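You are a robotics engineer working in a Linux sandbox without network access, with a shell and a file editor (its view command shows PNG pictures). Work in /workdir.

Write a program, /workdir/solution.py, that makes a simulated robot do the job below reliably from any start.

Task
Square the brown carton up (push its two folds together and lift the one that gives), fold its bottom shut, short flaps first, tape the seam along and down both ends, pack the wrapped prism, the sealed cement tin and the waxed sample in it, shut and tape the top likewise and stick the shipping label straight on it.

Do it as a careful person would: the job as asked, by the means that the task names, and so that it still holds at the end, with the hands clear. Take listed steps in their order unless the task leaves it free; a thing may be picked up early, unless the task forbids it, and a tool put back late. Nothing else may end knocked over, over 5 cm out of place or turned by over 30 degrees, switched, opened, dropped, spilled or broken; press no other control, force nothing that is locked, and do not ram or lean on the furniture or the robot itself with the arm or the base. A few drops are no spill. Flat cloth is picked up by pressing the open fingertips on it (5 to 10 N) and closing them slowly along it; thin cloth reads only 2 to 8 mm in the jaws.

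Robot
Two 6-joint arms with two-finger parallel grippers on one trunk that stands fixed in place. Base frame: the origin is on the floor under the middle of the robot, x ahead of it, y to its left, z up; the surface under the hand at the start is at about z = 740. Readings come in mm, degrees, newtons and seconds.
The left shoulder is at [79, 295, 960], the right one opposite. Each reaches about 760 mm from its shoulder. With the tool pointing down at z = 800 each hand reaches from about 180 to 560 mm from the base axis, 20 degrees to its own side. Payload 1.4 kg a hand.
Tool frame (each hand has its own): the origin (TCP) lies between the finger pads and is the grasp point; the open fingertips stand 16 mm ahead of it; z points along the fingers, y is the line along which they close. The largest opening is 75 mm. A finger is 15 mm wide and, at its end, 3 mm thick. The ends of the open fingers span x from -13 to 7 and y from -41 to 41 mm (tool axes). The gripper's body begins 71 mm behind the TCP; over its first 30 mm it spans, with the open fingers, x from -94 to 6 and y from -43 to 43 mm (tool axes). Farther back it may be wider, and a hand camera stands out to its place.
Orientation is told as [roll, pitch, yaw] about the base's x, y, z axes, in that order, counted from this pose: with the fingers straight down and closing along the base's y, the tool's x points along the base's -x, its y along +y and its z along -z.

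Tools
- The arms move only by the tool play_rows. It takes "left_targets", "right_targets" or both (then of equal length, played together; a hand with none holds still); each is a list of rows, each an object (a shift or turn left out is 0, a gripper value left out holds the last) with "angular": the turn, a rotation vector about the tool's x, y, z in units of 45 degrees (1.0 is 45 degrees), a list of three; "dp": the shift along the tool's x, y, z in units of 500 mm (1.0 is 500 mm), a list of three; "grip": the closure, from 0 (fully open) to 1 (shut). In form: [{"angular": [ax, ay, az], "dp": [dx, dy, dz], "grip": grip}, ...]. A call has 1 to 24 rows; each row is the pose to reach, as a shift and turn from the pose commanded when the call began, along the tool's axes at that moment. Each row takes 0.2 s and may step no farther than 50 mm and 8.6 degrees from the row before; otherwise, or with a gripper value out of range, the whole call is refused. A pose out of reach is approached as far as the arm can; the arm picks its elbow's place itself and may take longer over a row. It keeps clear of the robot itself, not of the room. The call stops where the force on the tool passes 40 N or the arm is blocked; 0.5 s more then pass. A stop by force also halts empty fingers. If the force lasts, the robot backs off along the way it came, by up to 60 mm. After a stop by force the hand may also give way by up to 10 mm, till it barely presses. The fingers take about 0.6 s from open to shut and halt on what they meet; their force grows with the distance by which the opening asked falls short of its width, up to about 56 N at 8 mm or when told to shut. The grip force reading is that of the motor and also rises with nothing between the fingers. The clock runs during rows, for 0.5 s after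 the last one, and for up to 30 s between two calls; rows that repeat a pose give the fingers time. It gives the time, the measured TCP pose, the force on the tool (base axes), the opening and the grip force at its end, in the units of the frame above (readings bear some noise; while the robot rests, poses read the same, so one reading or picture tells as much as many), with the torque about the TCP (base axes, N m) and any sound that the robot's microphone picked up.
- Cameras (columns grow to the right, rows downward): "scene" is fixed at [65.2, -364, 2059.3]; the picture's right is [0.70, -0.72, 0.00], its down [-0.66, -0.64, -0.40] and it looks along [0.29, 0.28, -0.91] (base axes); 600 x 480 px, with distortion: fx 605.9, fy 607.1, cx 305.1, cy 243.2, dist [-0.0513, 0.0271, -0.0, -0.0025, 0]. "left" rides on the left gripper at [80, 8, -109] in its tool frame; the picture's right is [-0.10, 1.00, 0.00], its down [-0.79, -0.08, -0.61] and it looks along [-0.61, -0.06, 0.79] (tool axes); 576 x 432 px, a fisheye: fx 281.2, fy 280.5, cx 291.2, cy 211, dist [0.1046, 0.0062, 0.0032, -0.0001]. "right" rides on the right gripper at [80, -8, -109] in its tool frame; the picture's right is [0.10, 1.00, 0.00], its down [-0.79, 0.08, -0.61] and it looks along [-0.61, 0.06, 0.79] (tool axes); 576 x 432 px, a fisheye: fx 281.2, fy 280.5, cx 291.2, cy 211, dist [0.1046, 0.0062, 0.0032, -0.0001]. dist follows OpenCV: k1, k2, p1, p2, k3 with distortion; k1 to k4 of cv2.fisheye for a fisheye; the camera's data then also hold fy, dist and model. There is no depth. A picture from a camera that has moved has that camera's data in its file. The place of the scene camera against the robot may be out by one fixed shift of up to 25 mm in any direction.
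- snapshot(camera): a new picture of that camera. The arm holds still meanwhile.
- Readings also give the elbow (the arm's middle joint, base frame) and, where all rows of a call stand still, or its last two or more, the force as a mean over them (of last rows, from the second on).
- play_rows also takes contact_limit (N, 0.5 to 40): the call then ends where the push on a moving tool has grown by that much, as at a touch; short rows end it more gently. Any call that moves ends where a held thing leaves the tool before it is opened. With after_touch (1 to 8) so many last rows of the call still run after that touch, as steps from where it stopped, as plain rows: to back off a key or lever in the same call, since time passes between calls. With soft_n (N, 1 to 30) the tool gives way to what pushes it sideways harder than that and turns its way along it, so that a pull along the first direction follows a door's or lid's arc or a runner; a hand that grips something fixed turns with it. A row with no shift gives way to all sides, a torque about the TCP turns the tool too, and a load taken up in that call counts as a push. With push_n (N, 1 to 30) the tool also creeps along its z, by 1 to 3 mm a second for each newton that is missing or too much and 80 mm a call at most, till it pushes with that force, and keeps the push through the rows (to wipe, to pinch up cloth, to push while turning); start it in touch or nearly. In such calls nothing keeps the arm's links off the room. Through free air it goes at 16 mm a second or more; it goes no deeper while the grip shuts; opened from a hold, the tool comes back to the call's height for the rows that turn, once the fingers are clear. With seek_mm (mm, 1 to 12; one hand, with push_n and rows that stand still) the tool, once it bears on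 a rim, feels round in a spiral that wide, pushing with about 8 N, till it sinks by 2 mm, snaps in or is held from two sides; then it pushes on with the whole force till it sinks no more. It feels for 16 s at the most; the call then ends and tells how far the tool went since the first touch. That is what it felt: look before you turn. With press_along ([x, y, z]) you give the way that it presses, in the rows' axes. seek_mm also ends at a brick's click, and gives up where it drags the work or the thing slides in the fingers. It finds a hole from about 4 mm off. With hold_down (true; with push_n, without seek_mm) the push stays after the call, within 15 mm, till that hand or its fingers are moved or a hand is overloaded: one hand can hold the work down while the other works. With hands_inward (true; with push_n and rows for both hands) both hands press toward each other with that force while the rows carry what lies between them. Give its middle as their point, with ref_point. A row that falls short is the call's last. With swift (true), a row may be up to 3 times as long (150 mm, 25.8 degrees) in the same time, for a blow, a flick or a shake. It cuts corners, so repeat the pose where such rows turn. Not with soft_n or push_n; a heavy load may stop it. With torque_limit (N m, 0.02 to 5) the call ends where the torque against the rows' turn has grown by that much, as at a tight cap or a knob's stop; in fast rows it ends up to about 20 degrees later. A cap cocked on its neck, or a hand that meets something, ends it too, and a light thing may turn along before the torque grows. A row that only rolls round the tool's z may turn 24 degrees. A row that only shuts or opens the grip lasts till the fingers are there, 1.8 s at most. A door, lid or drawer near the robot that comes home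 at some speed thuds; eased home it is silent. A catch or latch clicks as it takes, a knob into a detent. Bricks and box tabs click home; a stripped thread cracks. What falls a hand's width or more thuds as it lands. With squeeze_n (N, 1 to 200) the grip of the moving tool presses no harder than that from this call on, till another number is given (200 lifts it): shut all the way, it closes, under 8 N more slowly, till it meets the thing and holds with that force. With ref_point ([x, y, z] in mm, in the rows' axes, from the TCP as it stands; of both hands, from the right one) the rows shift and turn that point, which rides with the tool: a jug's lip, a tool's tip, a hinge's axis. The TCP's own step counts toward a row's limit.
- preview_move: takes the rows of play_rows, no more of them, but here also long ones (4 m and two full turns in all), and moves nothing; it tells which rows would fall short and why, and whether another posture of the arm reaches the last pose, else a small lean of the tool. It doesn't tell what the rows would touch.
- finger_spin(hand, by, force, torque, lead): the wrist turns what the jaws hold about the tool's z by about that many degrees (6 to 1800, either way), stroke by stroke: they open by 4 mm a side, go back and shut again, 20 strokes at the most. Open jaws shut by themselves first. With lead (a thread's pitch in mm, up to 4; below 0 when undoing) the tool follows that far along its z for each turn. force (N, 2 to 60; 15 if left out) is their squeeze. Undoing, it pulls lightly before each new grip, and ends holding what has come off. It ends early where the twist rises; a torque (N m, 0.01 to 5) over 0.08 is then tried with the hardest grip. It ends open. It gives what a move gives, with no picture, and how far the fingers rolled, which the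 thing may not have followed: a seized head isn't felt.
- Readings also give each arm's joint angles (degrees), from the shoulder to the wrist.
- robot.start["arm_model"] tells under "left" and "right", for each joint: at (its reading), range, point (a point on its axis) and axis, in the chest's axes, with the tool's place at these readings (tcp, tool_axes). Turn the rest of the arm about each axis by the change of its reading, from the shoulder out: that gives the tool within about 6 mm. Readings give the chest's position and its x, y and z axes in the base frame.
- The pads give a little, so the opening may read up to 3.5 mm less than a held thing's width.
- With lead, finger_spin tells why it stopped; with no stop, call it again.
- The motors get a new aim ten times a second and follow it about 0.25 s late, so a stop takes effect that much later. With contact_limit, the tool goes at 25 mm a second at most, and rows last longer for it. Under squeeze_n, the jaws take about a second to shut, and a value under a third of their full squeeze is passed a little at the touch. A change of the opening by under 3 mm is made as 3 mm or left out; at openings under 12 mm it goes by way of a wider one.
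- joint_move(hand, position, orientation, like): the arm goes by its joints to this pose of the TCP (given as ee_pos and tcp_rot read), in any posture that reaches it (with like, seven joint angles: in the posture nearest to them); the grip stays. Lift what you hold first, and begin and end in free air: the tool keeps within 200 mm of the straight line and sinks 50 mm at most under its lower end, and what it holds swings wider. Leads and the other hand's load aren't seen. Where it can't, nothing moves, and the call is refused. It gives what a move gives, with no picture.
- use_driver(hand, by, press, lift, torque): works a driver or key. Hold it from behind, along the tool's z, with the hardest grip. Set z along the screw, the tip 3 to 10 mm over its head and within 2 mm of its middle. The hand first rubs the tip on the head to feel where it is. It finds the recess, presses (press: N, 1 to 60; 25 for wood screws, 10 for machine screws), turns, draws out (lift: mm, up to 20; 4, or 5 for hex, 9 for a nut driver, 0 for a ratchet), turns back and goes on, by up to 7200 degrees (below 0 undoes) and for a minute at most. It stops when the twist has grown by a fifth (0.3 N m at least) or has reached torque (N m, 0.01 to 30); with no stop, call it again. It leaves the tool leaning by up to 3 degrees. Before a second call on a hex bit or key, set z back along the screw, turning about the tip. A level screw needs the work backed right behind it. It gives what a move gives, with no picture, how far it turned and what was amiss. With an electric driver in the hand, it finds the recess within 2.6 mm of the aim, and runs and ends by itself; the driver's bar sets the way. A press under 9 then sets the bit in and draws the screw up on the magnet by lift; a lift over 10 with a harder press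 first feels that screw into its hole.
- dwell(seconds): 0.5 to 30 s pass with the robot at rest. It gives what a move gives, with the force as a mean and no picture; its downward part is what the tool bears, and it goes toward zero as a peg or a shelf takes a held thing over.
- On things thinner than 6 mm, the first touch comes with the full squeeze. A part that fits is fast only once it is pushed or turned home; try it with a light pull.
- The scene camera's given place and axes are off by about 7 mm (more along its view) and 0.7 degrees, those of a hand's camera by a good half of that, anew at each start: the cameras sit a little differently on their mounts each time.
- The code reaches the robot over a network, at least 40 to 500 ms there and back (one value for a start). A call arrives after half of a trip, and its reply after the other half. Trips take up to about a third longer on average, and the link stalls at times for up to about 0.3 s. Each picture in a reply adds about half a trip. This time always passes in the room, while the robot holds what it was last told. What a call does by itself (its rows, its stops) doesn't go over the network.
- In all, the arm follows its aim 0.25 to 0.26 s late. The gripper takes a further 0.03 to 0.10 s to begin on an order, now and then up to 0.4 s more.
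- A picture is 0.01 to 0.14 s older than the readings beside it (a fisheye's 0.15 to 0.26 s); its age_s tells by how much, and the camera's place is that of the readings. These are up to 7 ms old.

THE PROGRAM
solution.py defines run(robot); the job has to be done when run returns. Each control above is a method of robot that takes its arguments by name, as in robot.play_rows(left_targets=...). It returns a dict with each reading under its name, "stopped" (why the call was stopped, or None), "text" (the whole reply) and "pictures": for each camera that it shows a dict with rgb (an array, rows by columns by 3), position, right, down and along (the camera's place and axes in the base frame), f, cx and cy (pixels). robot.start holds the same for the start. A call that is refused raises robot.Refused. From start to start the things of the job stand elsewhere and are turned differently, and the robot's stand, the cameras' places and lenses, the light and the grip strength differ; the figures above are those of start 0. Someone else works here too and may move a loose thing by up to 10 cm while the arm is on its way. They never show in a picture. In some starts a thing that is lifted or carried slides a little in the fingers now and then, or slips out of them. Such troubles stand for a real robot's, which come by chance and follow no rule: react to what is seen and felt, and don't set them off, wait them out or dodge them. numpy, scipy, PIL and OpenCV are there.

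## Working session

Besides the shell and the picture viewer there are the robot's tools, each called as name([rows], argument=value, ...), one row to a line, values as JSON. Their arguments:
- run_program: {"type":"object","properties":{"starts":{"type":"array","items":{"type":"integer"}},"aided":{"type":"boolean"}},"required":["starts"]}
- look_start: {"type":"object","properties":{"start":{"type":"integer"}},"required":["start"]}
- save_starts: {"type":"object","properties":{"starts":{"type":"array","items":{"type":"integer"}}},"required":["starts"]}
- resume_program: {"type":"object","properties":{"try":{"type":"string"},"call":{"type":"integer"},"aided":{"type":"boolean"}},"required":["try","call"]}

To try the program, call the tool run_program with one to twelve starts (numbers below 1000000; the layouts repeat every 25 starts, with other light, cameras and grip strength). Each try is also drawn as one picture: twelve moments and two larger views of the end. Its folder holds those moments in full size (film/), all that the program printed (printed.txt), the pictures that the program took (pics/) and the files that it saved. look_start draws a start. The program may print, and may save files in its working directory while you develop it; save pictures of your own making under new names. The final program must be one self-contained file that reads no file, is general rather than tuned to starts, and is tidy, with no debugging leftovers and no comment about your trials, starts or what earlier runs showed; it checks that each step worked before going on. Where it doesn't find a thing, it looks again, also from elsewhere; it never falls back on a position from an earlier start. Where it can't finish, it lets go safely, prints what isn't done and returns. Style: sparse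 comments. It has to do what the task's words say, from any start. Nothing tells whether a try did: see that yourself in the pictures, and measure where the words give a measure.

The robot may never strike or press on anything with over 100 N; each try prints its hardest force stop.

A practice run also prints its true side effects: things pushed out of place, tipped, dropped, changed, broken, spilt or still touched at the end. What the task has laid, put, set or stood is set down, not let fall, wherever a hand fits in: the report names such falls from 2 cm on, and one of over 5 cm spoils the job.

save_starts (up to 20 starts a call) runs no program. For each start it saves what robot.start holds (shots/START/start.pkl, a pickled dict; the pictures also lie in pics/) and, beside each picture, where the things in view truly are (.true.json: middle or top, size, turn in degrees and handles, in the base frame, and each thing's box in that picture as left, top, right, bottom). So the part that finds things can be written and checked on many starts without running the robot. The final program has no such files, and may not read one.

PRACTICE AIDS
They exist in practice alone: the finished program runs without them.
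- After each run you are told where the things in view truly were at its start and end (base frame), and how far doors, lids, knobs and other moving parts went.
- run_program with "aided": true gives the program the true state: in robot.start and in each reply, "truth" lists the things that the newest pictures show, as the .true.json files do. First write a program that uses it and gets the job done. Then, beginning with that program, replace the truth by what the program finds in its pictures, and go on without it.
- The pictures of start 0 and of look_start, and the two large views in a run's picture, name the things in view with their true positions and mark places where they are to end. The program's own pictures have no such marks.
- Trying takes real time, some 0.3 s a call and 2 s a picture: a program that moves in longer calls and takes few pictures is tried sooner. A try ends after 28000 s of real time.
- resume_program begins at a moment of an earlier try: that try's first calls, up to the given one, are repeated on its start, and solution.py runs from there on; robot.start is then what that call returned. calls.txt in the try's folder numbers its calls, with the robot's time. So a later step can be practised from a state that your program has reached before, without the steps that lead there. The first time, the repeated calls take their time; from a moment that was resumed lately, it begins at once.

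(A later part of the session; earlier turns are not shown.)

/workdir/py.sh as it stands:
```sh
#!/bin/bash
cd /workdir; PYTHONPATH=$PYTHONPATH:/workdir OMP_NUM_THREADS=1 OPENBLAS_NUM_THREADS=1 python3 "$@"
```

resume_program(try="123_start1", call=38, aided=true)

```text
start 1: the program ran to its end; ended at 321 s after 127 calls; force stops 0; side effects: none; picture: runs/124_start1/film.png
truly, at the start (base frame, mm): brown carton middle [452.0, -197.0, 742.0], turned -128.0 degrees; wrapped prism middle [388.0, 146.0, 760.0], turned -131.0 degrees; brown carton inside top [417.0, -170.0, 818.0], turned -128.0 degrees; sealed cement tin middle [510.0, 254.0, 760.0], turned -74.0 degrees; waxed sample middle [395.0, 23.0, 760.0], turned 71.0 degrees; shipping label middle [610.0, 38.0, 815.0], turned -104.0 degrees; brown carton front bottom flap middle [382.0, -143.0, 742.0], turned to 0.0 degrees (shut 90.0, open 0.0); brown carton left bottom flap middle [406.0, -117.0, 748.0], turned to 0.0 degrees (shut 90.0, open 0.0); brown carton back bottom flap middle [290.0, -262.0, 751.0], turned to 0.0 degrees (shut 90.0, open 0.0); brown carton right bottom flap middle [272.0, -292.0, 744.0], turned to -0.0 degrees (shut 90.0, open 0.0); brown carton left wall middle [474.0, -169.0, 748.0], turned to 2.0 degrees (shut 90.0, open 0.0); label feeder middle [636.0, 32.0, 777.0], turned -104.0 degrees; brown carton back wall middle [361.0, -316.0, 751.0], turned to 178.0 degrees (shut 90.0, open 0.0); brown carton left top flap middle [541.0, -221.0, 748.0], turned to 0.0 degrees (shut 90.0, open 0.0); brown carton front top flap middle [522.0, -251.0, 742.0], turned to 0.0 degrees (shut 90.0, open 0.0); brown carton back top flap middle [431.0, -370.0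, 751.0], turned to 0.0 degrees (shut 90.0, open 0.0)
truly, at the end (base frame, mm): brown carton middle [298.0, -17.0, 866.0], turned -78.0 degrees; wrapped prism middle [433.0, 315.0, 760.0], turned -125.0 degrees; brown carton inside top [373.0, -1.0, 911.0], turned -78.0 degrees; sealed cement tin middle [510.0, 254.0, 760.0], turned -74.0 degrees; waxed sample middle [352.0, 368.0, 760.0], turned 71.0 degrees; shipping label middle [610.0, 38.0, 815.0], turned -104.0 degrees; brown carton left wall middle [350.0, 107.0, 866.0], turned to 88.7 degrees (shut 90.0, open 0.0); brown carton left bottom flap middle [357.0, 70.0, 919.0], turned to 81.5 degrees (shut 90.0, open 0.0); red tape gun middle [449.0, -491.0, 769.0], turned 6.0 degrees; brown carton left top flap middle [350.0, 106.0, 782.0], turned to 1.2 degrees (shut 90.0, open 0.0); brown carton back bottom flap middle [449.0, 12.0, 955.0], turned to -0.4 degrees (shut 90.0, open 0.0); brown carton front bottom flap middle [298.0, -17.0, 955.0], turned to 0.2 degrees (shut 90.0, open 0.0); brown carton back wall middle [449.0, 12.0, 866.0], turned to 91.3 degrees (shut 90.0, open 0.0)
truly, parts that move: brown carton front bottom flap turns from 90 (shut) to 0 (open) degrees: 0 at the start, 0 to 0.2 on the way, 0.2 at the end; brown carton left bottom flap turns from 90 (shut) to 0 (open) degrees: 0 at the start, -0.7 to 135 on the way, 81.5 at the end; brown carton back bottom flap turns from 90 (shut) to 0 (open) degrees: 0 at the start, -1.5 to 0 on the way, -0.4 at the end; brown carton right bottom flap turns from 90 (shut) to 0 (open) degrees: -0 at the start, -0 to 137.8 on the way, 83.2 at the end; brown carton left wall turns from 90 (shut) to 0 (open) degrees: 2 at the start, 2 to 135 on the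 way, 88.7 at the end; brown carton back wall turns from 90 (shut) to 0 (open) degrees: 178 at the start, 45 to 178 on the way, 91.3 at the end; brown carton left top flap turns from 90 (shut) to 0 (open) degrees: 0 at the start, 0 to 4.8 on the way, 1.2 at the end; brown carton front top flap turns from 90 (shut) to 0 (open) degrees: 0 at the start, 0 to 1.2 on the way, 0.8 at the end
```

```bash
cd /workdir && sed -n '/clamp/,$p' runs/124_start1/log.txt | cut -c1-110 | head -40
```

```text
   clamp 4 -2 -2 F -16 1 4 | -5 -3 0 F 15 2 -1 |
   clamp 3 -2 -4 F -16 1 16 | -13 -3 14 F 22 -1 2 |
   pushed 16 #99 th 17 off -2 3 0 rot 0 0 0 0 0 0 0/0 0 0 -
   swing 46 -5 0 6 #101 th 51 off -2 3 0 rot 0 0 0 0 0 0 0/0 0 0 -
   apart 16 -12
   swing 66 -13 1 3 #103 th 75 off -1 3 0 rot 0 0 1 0 0 0 0/0 0 - 0
   apart 16 -22
   swing 89 -10 2 -1 #105 th 96 off -1 4 0 rot 0 0 0 0 0 0 0/0 0 - 0
   apart 16 -23
   swing 95 -5 3 -6 #107 th 102 off 0 4 0 rot 0 0 1 0 0 0 0/0 5 - 0
   swing 141 7 9 10 #112 th 135 off -12 5 0 rot 0 0 0 0 0 0 0/0 1 - 0
   swing 88 1 1 -2 #115 th 92 off -4 5 0 rot 0 0 0 0 0 0 0/0 1 - 0
== 3 folding the short bottom flaps #120 t208 cpu12 th 92 - 0 - 0/- 1 - -
position short_cost (390 -5 818 z->174) here 999
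   goal (374 -2 -79) 31
   stand left 20 -3 77 112 [ 0.5  0.  -0.9] 39
   raised #126 th 91 off -5 27 -35 rot -13 -1 0 0 0 0 0/0 1 1 0
   stood #131 th 88 off -5 53 19 rot -89 11 15 0 0 0 0/0 1 - 0
position short_cost (370 -3 -79) here 4
   trued #142 th 89 off 0 3 0 rot 0 0 1 0 -1 0 0/0 1 1 -
   left #145 th 89 off 1 4 0 rot 0 0 1 0 -1 0 0/0 1 1 -
   in [4, 2] #158 th 89 off 0 3 0 rot 0 0 1 138 135 0 0/0 1 1 -
== 4 folding the long bottom flaps #165 t320 cpu35 th 89 - 82 0 0/- 1 - -
```

```bash
cd /workdir && ls && cat mk.sh final.sh dryall.sh brief.sh
```

```text
__pycache__
brief.sh
crop.py
dev.py
dry.py
dryall.sh
ed.py
exp
final.sh
lay
mk.sh
mont.py
old
pics
py.sh
runs
shots
show.sh
solution.py
src
start0
v
zoom.py
#!/bin/bash
# mk.sh LAST_STEP [markK.pkl [experiment.py]] -> solution.py (dev build)
cd /workdir
cat src/[1-8]*.py exp/common.py exp/lib.py > solution.py; echo "LAST=${1:-99}" >> solution.py
[ -n "$2" ] && python3 -c "import base64,zlib;print('SAVED='+repr(base64.b64encode(zlib.compress(open('$2','rb').read()))))" >> solution.py
[ -n "$3" ] && cat $3 >> solution.py; python3 -m py_compile solution.py
#!/bin/bash
# final.sh -> solution.py without development lines; lists unused / undefined names
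cd /workdir
cat src/[1-8]*.py | grep -v '# dev$' > solution.py
python3 - <<'PY'
import ast, builtins, re, collections
s=open('solution.py').read(); t=ast.parse(s)
words=collections.Counter(re.findall(r'[A-Za-z_]\w*',s))
defs=set()
for n in ast.walk(t):
    if isinstance(n,(ast.FunctionDef,ast.ClassDef)): defs.add(n.name)
    elif isinstance(n,ast.Name) and isinstance(n.ctx,ast.Store): defs.add(n.id)
    elif isinstance(n,ast.arg): defs.add(n.arg)
    elif isinstance(n,ast.alias): defs.add((n.asname or n.name).split('.')[0])
    elif isinstance(n,ast.ExceptHandler) and n.name: defs.add(n.name)
    elif isinstance(n,ast.Attribute) and isinstance(n.ctx,ast.Store): defs.add(n.attr)
print('unused',sorted(d for d in defs if words[d]<2 and d not in('run','__init__')))
print('undefined',sorted({n.id for n in ast.walk(t) if isinstance(n,ast.Name) and n.id not in defs and not hasattr(builtins,n.id)}))
print(len(s.splitlines()),'lines, longest',max(map(len,s.splitlines())))
PY
#!/bin/bash
# dryall.sh [layouts...] : dry runs on both CPUs
cd /workdir; L=${@:-$(ls lay | sed 's/.pkl//' | sort -n)}
echo $L | xargs -n1 -P2 sh -c './py.sh dry.py -v $0 > /tmp/dry_$0.txt 2>&1; tail -1 /tmp/dry_$0.txt' | sort -n | uniq | cut -c1-${W:-230}
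#!/bin/bash
# brief.sh N : troubles of the last N runs
for R in $(ls -d /workdir/runs/* | sort -V | tail -${1:-1}); do echo "# $(basename $R)"; awk '/^== /{s=$2} /TROUBLE|FAILED|DONE|Error|MOVED|!!/{sub(/^(rip |snap |click |thud )+/,""); print s": "$0}' $R/log.txt | cut -c1-${W:-170} | head -${N:-12}; done
```

```bash
cd /workdir && head -30 dry.py && cat src/60_square.py
```

```text
"""dry.py [-v] layout|mark.pkl ... : the whole job on ideal kinematics, no physics"""
import sys; exec(open('/workdir/dev.py').read())
V='-v' in sys.argv; OUT=[]
def log(*a):
    if V and not str(a[0]).startswith(('   gun','   took','   open','   follow')): print(*a)
    if a[0]=='position': DEV['pos']=f'{a[2]}{a[4]}'
    if a[0] in('shift','gun','drawn'): OUT.append(a[0][0].upper())
SEED=int(os.environ.get('SEED',0)); noise=np.random.default_rng(1+SEED)
def play(self,steps):
    for h in steps[0]:
        a=self.arm[h]; a.command,a.aim,a.lean=steps[-1][h][:3]; a.q=a.aim.copy()
        if steps[-1][h][3] is not None: a.opening=steps[-1][h][3]
        if a.held and a.grasp is not None: a.opening=a.held.width
    DEV['rows']=DEV.get('rows',0)+len(steps)+3
    return None,len(steps)
def dev_reach(arm,path):
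    sp=min([arm.solve(p)[1] for p in path if np.ndim(p)==2]+[0])
    if sp<-1: OUT.append(f'!{sys._getframe(2).f_code.co_name}/{sys._getframe(3).f_code.co_name}{sp:.0f}')
def review(s):
    s.park(); s.carton.T=nudged(s.carton.T,noise.normal(0,(3,3,1))); s.guesses=[]
    if s.carton.T[2,2]>.9 and abs(wrap(heading(s.carton.T)+80))>90: s.carton.T=s.carton.T@pose(R=rz(180))
    return []
Cell.peek=lambda *a:[]; Stroke.check_hold=lambda s:0; Rig.play=play; Rig.look=Cell.watch=Cell.find=Rig.call=Rig.resync=lambda *a,**k:None; Cell.review=review; Cell.sight=lambda s,h,t:t.T
upstanding=lambda r:r.review() or []; taped=labelled=lambda *a:True; confirm_taken=lambda *a:0
def _in(s,i,v): i.loose,i.packed=False,True; s.carton.weight+=i.weight
Cell.look_inside=_in
exec(open('/workdir/exp/drypatch.py').read())
def meddle(s,t):
    """the other person"""
    if not SEED or noise.random()>.12: return


def prod(C, hand, s, z, tilt, opening):
    """Pose of a hand that leans outward, the outer corner of its upper fingertip at (s, z) across the lying carton."""
    R = C[:3, :3] @ ry(SIDE[hand] * tilt) @ axes(-UP, x=(0, -1, 0))
    return place(apply(C, (s, 0, z)), R, (-3, -SIDE[hand] * np.sign(R[:, 1] @ C[:3, 0]) * (opening / 2 + 3), 16))


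def stop_at(C, s=-110, lift=0):
    return prod(C, "left", s, CARD + lift, 35, 0)


def rising(C, corner, opening=12.6):
    """Pose of the right hand at the fold that gives: a fingertip in the crease or, with wide jaws, the fold between them."""
    s, z = (66, 10) if opening > 20 else (101, CARD)
    return prod(C, "right", s + WIDTH * cosd(corner), z + WIDTH * sind(corner), 30 - corner / 10, opening)


def squaring_cost(rig, C, things):
    poses = {"left": [stop_at(C, -121, 25), stop_at(C, -121), stop_at(C, -150, 60)], "right": [rising(C, a) for a in (3, 30, 60, 90, 120, 147)]}
    corners = np.vstack(Blank.solids(135)["card"])
    swept = wire(((tuple(corners.min(0) + (10, 0, 60)), tuple(corners.max(0) + (0, 0, 45))),))
    tight = room(moved(C, swept), things)
    lying = squared(C, 90)
    return total_of(lambda: 3 * max(0, 20 - tight) + max(0, 30 - rig.inland(apply(C, (-121, 0, 0)))) if tight > 5 else math.inf,
                    lambda: sum(choose(rig, h, [(0, poses[h], h)], things, 5, clear=20)[0] for h in HANDS),
                    lambda: min(100, standing_up(rig, lying, lying.T, lying.at(C[0, 3] + 15, C[1, 3], heading(C)), things)[0] / 2))


def squared(C, corner):
    return Carton(C @ pose((WIDTH / 2 * cosd(corner), 0, HALF[1]), rx(90)), OPEN)


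def square(rig):
    """Pushes the two folds together, lifts the one that gives, and folds the carton over so that it rests square."""
    blank = rig.carton
    if blank.corner == 0:
        position(rig, squaring_cost, [(430, -90, -92)], dragging, 10)
    if blank.corner < 78:
        make_room(rig, [blank.T], Box(blank.T, (-178, -45, 0), (345, 95, 40)), Box(blank.T, (-160, -RIM - 5, 0), (-110, RIM + 5, 40)))
        push_folds(rig, blank.T, blank.corner)
        rig.review()
    require(blank.corner > 78, "the carton has not come square")
    rig.carton = squared(blank.T, blank.corner)


def clamp_flat(rig, C, opening):
    """Slides a fingertip of each hand over the table against the folds, pushes hard, and lifts the right one."""
    most = min(34, 28 + 3 * rig.carton.tries)
    rig.carton.tries += 1
    keys = [(0, 11, 0, 0, 4, 0, 4), (2, 11, 0, 0, 4, 0, 4), (10, 0, 0, 16, 3, 16, 2), (14, 0, 0, 16, 3, 16, 2),
            (17, 0, 0, 14, 15, 16, 0), (25, 0, 22, 0.65 * most, 15, most, -1)]
    steps = np.column_stack([np.interp(range(28), [key[0] for key in keys], column) for column in np.transpose(keys)[1:]])
    left, right, higher = rig.arm["left"], rig.arm["right"], 0.0
    for part in (steps[:14], steps[14:]):
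        rig.run({"left": [stop_at(C, -110 - off, higher) for off in part[:, 0]],
                 "right": [prod(C, "right", 260 + off, opening / 2 + 3 + lift, 30, opening) for off, lift in part[:, :2]]},
                push={h: [-SIDE[h] * C[:3, 0] * inward - UP * down for inward, down in part[:, k:k + 2]] for h, k in zip(HANDS, (2, 4))}, rest=0)
        log("   clamp", *[f"{ints((a.now - a.goal)[:3, 3] @ C[:3, :3])} F {ints(a.force @ C[:3, :3])} |" for a in (left, right)])  # dev
        require(left.miss < 25, "the left hand has missed its fold")
        higher = np.clip((left.now - left.goal)[2, 3], 0, 8)
    corner = math.degrees(math.asin(np.clip((apply(right.now, TIP)[2] - TABLE) / WIDTH, 0.2, 0.6)))
    way = between(right.goal, rising(C, corner, opening), 14)
    rig.run({"right": way}, push={"right": list(np.linspace(-C[:3, 0] * most, raising_force(C, corner), len(way) + 1)[1:])}, rest=0)
    return corner


def diagonal(corner):
    return math.hypot(LENGTH + WIDTH * cosd(corner), WIDTH * sind(corner))


def raising_force(C, corner, newtons=None):
    """A push from the rising fold toward the other one; unless given, as hard as it takes to raise it."""
    newtons = np.interp(corner, (12, 20, 35, 60, 90), (20, 15, 11, 8, 6)) if newtons is None else newtons
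    return -unit(C[:3, 0] * (LENGTH + WIDTH * cosd(corner)) + UP * WIDTH * sind(corner)) * newtons


def push_folds(rig, C, corner):
    right, across, push = rig.arm["right"], C[:3, 0], functools.partial(raising_force, C)
    opening = 45 if corner else (12.6, 14, 11.3)[rig.carton.tries % 3]

    def swing(corners, forces, rest=0):
        rig.run({"right": [rising(C, a, opening) for a in corners]}, push={"right": forces}, rest=rest)
        trace(rig, f"swing {corners[-1]:.0f} {ints((right.now - right.goal)[:3, 3] @ C[:3, :3])}")  # dev

    def apart():
        tips = [apply(arm.now, TIP) + FLEX * arm.force for arm in rig.arm.values()]
        return norm(tips[0] - tips[1])

    def give_up(corner, complaint):
        corners = np.arange(corner, max(5, corner - 65), -4)
        swing(corners, [push(a, force) for a, force in zip(corners, np.linspace(5, 0, len(corners)))])
        raise Trouble(complaint)

    start = shifted(rising(C, corner * 0.9, opening), across * 16) if corner else prod(C, "right", 271, opening / 2 + 3, 30, opening)
    rig.travel("left", stop_at(C, -121, 25), rig.things(), opening=0)
    rig.travel("right", shifted(start, UP * 30), rig.things(), opening=opening)
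    rig.watch(*HANDS)
    rig.trim(*HANDS)
    rig.go_both(stop_at(C, -121), start, mm=5)
    if corner:
        rig.go("left", stop_at(C), mm=4)
        rig.run({"left": [stop_at(C)]}, push={"left": across * 6 - UP * 15})
        swing([corner] * 4, [push(corner, force) for force in (0, 2, 4, 6)])
    else:
        corner = clamp_flat(rig, C, opening)
    trace(rig, f"pushed {corner:.0f}")  # dev
    slack = apart() - diagonal(corner)
    for corners in filter(len, (np.arange(max(corner, low), high, 3) for low, high in ((0, 48), (48, 68), (68, 90)))):
        swing(corners, [push(a) for a in corners])
        log("   apart", round(slack), round(apart() - diagonal(corners[-1]) - slack))  # dev
        if apart() - diagonal(corners[-1]) > slack + 18:
            give_up(corners[-1], "the carton has not opened")
    require(right.miss < 35, "the fold has got away from the right hand")
    swing((91, 93, 95), [push(90, 5) - UP * force for force in (3, 7, 10)], 1)
    rig.carton.open_to(90)
    if (right.now - right.goal)[2, 3] < -12:
        give_up(90, "the right hand has slipped off the fold")
    rig.run({"left": [stop_at(C)] * 2}, push={"left": [across * 2 - UP * 10, UP * 0]})
    rig.go("left", stop_at(C, -150, 60), mm=25)
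    rig.park("left")
    corners = np.arange(99, 142, 3)
    swing(corners, [-across * np.interp(a, (100, 125), (2.5, 0)) - UP * np.interp(a, (100, 120, 140), (11, 8, 7)) for a in corners], 2)
    rig.call("dwell", seconds=8)
    corners = np.arange(136, 87, -4)
    swing(corners, [-UP * np.interp(a, (100, 140), (0, 4)) for a in corners], 2)
    rig.go("right", shifted(rising(C, 85), across * 40 + UP * 40))


def tipping(rig, B, things):
    """Holds the carton, shut side up, between two fingertips and lays it on its far end."""
    goal, dice = grounded(B @ pose((15, 0, 0), ry(90)), top=LID), rig.dice()

    @functools.lru_cache(maxsize=None)
    def track(t):
        return shifted(grounded(blend(B, goal, t), top=LID), UP * 10 * sind(180 * t))

    def hold(h, leans, roll, t):
        inward = SIDE[h] * B[:3, 1]
        lean = (leans[0] + t * (leans[1] - leans[0])) @ (np.cross(UP, inward), UP)
        R = rotvec(lean) @ rotvec(B[:3, 1] * (roll + 95 * t)) @ axes(inward, x=UP)
        return tip_on(apply(track(t), (-25, -SIDE[h] * HALF[1], 15)), R, inward)

    def options(h):
        bodies = {t: [carton_body(track(t), top=LID)] for t in np.linspace(0, 1, 5)}
        for _ in range(400):
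            ahead = np.clip(dice.uniform(-10, 33) + dice.normal(0, 5, 2), -10, 33)
            way = functools.partial(hold, h, [vec(dice.uniform(4, 13), -SIDE[h] * a) for a in ahead], dice.uniform(0, 360))
            yield np.abs(ahead).max() / 6, zip(map(way, bodies), bodies.values()), way

    def at(h, t, lift, off):
        return shifted(ways[h](t), UP * lift - SIDE[h] * B[:3, 1] * off)

    def play(steps, rest=1):
        """Steps are (time along the track, lift, distance from the wall, share of the squeeze)."""
        rig.run({h: [at(h, *step[:3]) for step in steps] for h in HANDS}, rest=rest,
                push={h: [SIDE[h] * B[:3, 1] * 7 * step[3] for step in steps] for h in HANDS})
        trace(rig, "tip")  # dev

    def move():
        for h in HANDS:
            rig.travel(h, at(h, 0, 0, 20), rig.things(), opening=0)
        rig.watch()
        rig.trim(*HANDS)
        rig.guesses = [goal]
        play([(0, 0, off, 0) for off in (15, 10, 6, 3, 0, -2)] + [(0, 0, -2, k / 4) for k in range(1, 5)])
        play([(0, lift, -2, 1) for lift in (5, 12, 20, 25)] + [(t, 25, -2, 1) for t in np.linspace(0, 1, 22)], rest=2)
        play([(1, lift, -2, 1) for lift in (20, 14, 9, 5, 2, 0, -3)] + [(1, -3, -2, k / 4) for k in (3, 2, 1, 0)]
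             + [(1, 0, off, 0) for off in (3, 8, 15, 25)])
        rig.carton.T, rig.guesses = goal, [B]

    cost, ways = choose_pair(rig, options, things)
    return cost, ways and move


def tipping_cost(rig, B, things):
    return tipping(rig, B, things)[0]


def tip_over(rig):
    if rig.carton.T[2, 2] > 0.9:
        position(rig, tipping_cost, [(460, -80, -25)], dragging, 60)
        make_room(rig, [rig.carton.T], carton_body(rig.carton.T @ pose((15, 0, -15), ry(90)), RIM + 15, LID + 15))
        move = tipping(rig, rig.carton.T, rig.things(rig.carton))[1]
        require(move, "no hold for turning the carton over")
        move()
        rig.review()
    require(rig.carton.T[2, 2] < 0.1, "the carton has not turned over")
    rig.carton = Carton(rig.carton.T @ pose(R=ry(180)), SHUT)
```

```bash
cd /workdir && sed -i 's/> slack + 18:/> slack + 9:/' src/60_square.py && ./final.sh && (SEED=2 nohup ./dryall.sh > /tmp/dryall.txt 2>&1 &)
```

```text
unused []
undefined []
2881 lines, longest 152
```

run_program(starts=[25])

```text
start 25: the program ran to its end; ended at 1222 s after 596 calls; force stops 0; side effects: none; picture: runs/125_start25/film.png
truly, at the start (base frame, mm): brown carton middle [457.0, -84.0, 742.0], turned -80.0 degrees; wrapped prism middle [268.0, 143.0, 760.0], turned -57.0 degrees; brown carton inside top [414.0, -92.0, 818.0], turned -80.0 degrees; sealed cement tin middle [394.0, 126.0, 760.0], turned 29.0 degrees; waxed sample middle [397.0, 215.0, 760.0], turned 58.0 degrees; shipping label middle [517.0, 155.0, 815.0], turned -80.0 degrees; brown carton left bottom flap middle [368.0, -64.0, 748.0], turned to 0.0 degrees (shut 90.0, open 0.0); brown carton front bottom flap middle [370.0, -99.0, 742.0], turned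 to 0.0 degrees (shut 90.0, open 0.0); brown carton left wall middle [451.0, -49.0, 748.0], turned to 2.0 degrees (shut 90.0, open 0.0); brown carton back bottom flap middle [396.0, -247.0, 751.0], turned to 0.0 degrees (shut 90.0, open 0.0); brown carton back wall middle [484.0, -232.0, 751.0], turned to 178.0 degrees (shut 90.0, open 0.0); brown carton left top flap middle [535.0, -35.0, 748.0], turned to 0.0 degrees (shut 90.0, open 0.0); brown carton front top flap middle [545.0, -68.0, 742.0], turned to 0.0 degrees (shut 90.0, open 0.0); brown carton back top flap middle [571.0, -216.0, 751.0], turned to 0.0 degrees (shut 90.0, open 0.0); label feeder middle [542.0, 160.0, 777.0], turned -80.0 degrees
truly, at the end (base frame, mm): brown carton middle [429.0, -228.0, 792.0], turned 107.0 degrees; shipping label middle [480.0, -213.0, 845.0], turned -162.0 degrees; brown carton front top flap middle [466.0, -217.0, 843.0], turned to 90.3 degrees (shut 90.0, open 0.0); brown carton left top flap middle [524.0, -276.0, 839.0], turned to 90.0 degrees (shut 90.0, open 0.0); red tape gun middle [539.0, -467.0, 769.0], turned 21.0 degrees; brown carton left wall middle [535.0, -312.0, 792.0], turned to 89.5 degrees (shut 90.0, open 0.0); label feeder middle [542.0, 160.0, 777.0], turned -80.0 degrees; brown carton back top flap middle [540.0, -193.0, 843.0], turned to 90.2 degrees (shut 90.0, open 0.0); brown carton right top flap middle [482.0, -134.0, 839.0], turned to 90.0 degrees (shut 90.0, open 0.0)
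truly, parts that move: brown carton left bottom flap turns from 90 (shut) to 0 (open) degrees: 0 at the start, 0 to 140 on the way, 89.8 at the end; brown carton front bottom flap turns from 90 (shut) to 0 (open) degrees: 0 at the start, -0.6 to 90.3 on the way, 90 at the end; brown carton left wall turns from 90 (shut) to 0 (open) degrees: 2 at the start, 2 to 135 on the way, 89.5 at the end; brown carton back bottom flap turns from 90 (shut) to 0 (open) degrees: 0 at the start, -2.1 to 90.3 on the way, 90 at the end; brown carton back wall turns from 90 (shut) to 0 (open) degrees: 178 at the start, 45 to 178 on the way, 90.5 at the end; brown carton left top flap turns from 90 (shut) to 0 (open) degrees: 0 at the start, 0 to 125.1 on the way, 90 at the end; brown carton front top flap turns from 90 (shut) to 0 (open) degrees: 0 at the start, -3.8 to 90.3 on the way, 90.3 at the end; brown carton back top flap turns from 90 (shut) to 0 (open) degrees: 0 at the start, -1.5 to 90.3 on the way, 90.2 at the end
setback: the carton has not opened
done
```

```bash
cd /workdir; cat /tmp/dryall.txt
```

```text
0 (372 -141 -84)18 (411 -78 -91)6 (452 -117 -25)27 G S S (361 -18 -105)43 (370 -23 -106)2 (503 -166 -74)14 [moved gun(417 -501 51)] [moved gun(475 -532 57)] (504 -169 -74)9 83s 898s
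1 S S [moved prism(439 284 -126)] (389 -6 -95)4 (366 -9 -77)5 (433 -125 -23)38 G [moved prism(392 251 -131)] (398 44 -105)39 (390 44 -105)2 (499 -190 -67)15 (495 -181 -70)7 108s 910s
2 S (430 -91 -85)18 (420 -52 -85)5 (442 -136 -27)27 S (385 30 -108)39 (383 30 -108)2 (499 -189 -64)12 G (500 -186 -64)5 88s 982s
3 S [moved sample(284 337 -85)] (403 -55 -97)14 [moved gun(373 -434 23)] (410 -33 -82)5 (459 -135 -25)32 G [moved gun(425 -491 57)] S [moved tin(294 197 -94)] [moved tin(326 209 -93)] (388 14 -96)46 (385 7 -96)1 (526 -140 -81)21 (
4 S [moved tin(627 -65 -89)] (429 -144 -84)13 (421 -83 -89)10 [the sealed cement tin is out of reach] FAIL 4 the sealed cement tin is out of reach ['fold_long', 'position', 'make_room', 'loosen', 'draw'] 154s 178s
5 S S (408 -93 -91)16 (429 -31 -91)6 (420 -157 -31)55 G [moved prism(467 225 -113)] D S (441 -283 -106)62 S S (441 -46 -89)1 (480 -209 -70)13 (467 -200 -47)21 115s 1045s
6 (414 -13 -100)13 (411 -12 -86)4 (464 -127 -27)31 G (399 33 -107)43 (404 33 -107)2 (534 -114 -76)17 (533 -101 -75)10 71s 816s
7 S S (394 -45 -73)12 (413 -20 -83)5 (439 -122 -28)26 G (375 58 -106)39 (377 56 -109)2 (497 -180 -62)11 [moved gun(437 -618 10)] (492 -184 -60)12 64s 864s
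8 S S S (465 -79 -86)24 (477 -33 -97)12 (490 -103 -22)53 G S (444 -282 -105)56 (486 -43 -99)3 (516 -168 -67)13 (520 -173 -67)9 95s 1075s
9 S S [moved sample(445 155 -91)] (361 -111 -93)13 (389 -88 -85)5 (450 -105 -24)35 G [moved sample(398 215 -88)] (384 13 -100)42 [moved tin(580 263 -89)] (377 14 -100)1 (507 -198 -61)12 (509 -189 -61)7 79s 926s
10 S (436 -75 -83)9 (405 -26 -81)4 (450 -128 -28)29 G S (410 67 -103)41 (421 70 -106)2 (503 -198 -59)12 (495 -200 -61)5 64s 982s
11 S S S S (465 -97 -85)59 (477 -122 -81)23 (484 -90 -15)76 G S [moved prism(548 18 93)] S [moved prism(572 -49 95)] S [moved prism(586 -96 99)] S (454 -284 -105)54 (491 -51 -97)9 (496 -198 -68)17 (504 -191 -68)9 91s 1196s
12 S S (344 -80 -95)21 [the carton is out of reach] FAIL 3 the carton is out of reach ['fold_short', 'position', 'halfway'] 398s 134s
13 (392 -62 -84)8 (417 -14 -87)4 (444 -137 -27)27 G (411 76 -100)52 S (408 66 -101)2 (534 -119 -75)16 (536 -121 -72)8 80s 970s
14 S S (445 -88 -84)8 (424 -6 -81)6 (458 -94 -27)26 G (397 74 -99)48 S (400 73 -102)5 (488 -181 -63)11 (490 -185 -61)6 74s 885s
15 S S (406 -90 -84)7 (419 -22 -82)13 (433 -130 -26)25 G S (404 74 -99)39 (402 75 -97)2 [moved gun(514 -477 49)] (503 -176 -59)15 G (502 -177 -57)11 78s 912s
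16 (420 -29 -81)4 (416 -8 -85)4 (449 -137 -25)30 G [moved gun(549 -464 36)] G [moved gun(532 -433 44)] G (393 25 -104)43 (394 21 -101)2 (531 -117 -76)16 (538 -126 -79)9 72s 944s
17 (418 -49 -83)24 (405 -20 -86)4 (472 -134 -28)36 G (388 1 -97)46 (377 1 -99)7 (526 -145 -81)26 (526 -150 -83)6 71s 822s
18 S S S (402 -94 -92)6 (382 2 -99)4 (424 -155 -29)41 G (378 15 -108)47 (374 25 -109)2 (464 -209 -76)13 [moved gun(358 -775 22)] !go/set_down-22 !go/set_down-30 G (465 -208 -78)15 68s 1096s
19 S (407 -67 -85)8 (421 -14 -85)4 (449 -140 -28)27 G (380 14 -100)43 [moved tin(326 193 138)] [moved sample(324 359 -52)] (386 17 -98)2 (514 -139 -76)13 (519 -133 -78)8 65s 976s
20 (418 -30 -80)14 (426 -12 -81)6 (468 -127 -24)33 G [moved sample(604 306 -168)] [moved prism(340 253 -75)] (395 20 -98)55 S (396 21 -99)9 (540 -81 -78)19 G (536 -86 -77)8 77s 1002s
21 (370 -182 -108)19 S [moved tin(471 55 -89)] (406 -131 -89)8 (451 -106 -23)31 G S D S (350 44 -99)41 (339 40 -96)1 [moved gun(404 -550 49)] (498 -212 -50)14 (496 -215 -51)8 100s 910s
22 S (405 -24 -84)10 (426 -27 -82)5 [moved gun(487 -431 33)] (461 -100 -28)37 G S (412 84 -100)39 (408 79 -103)1 (523 -82 -71)26 (523 -78 -70)11 83s 881s
23 (411 -101 -91)24 (388 -54 -92)9 (458 -130 -27)31 G S (390 26 -98)43 (387 23 -99)4 (501 -153 -82)18 (503 -157 -80)6 72s 844s
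24 S !go_both/push_folds-11 !clamp_flat/push_folds-11 !clamp_flat/push_folds-10 (393 -80 -68)44 (394 -114 -95)7 (472 -117 -23)27 G S (344 17 -105)40 (344 15 -102)2 [moved gun(440 -491 38)] (460 -184 -85)19 G [moved gun(426 -549 40
```

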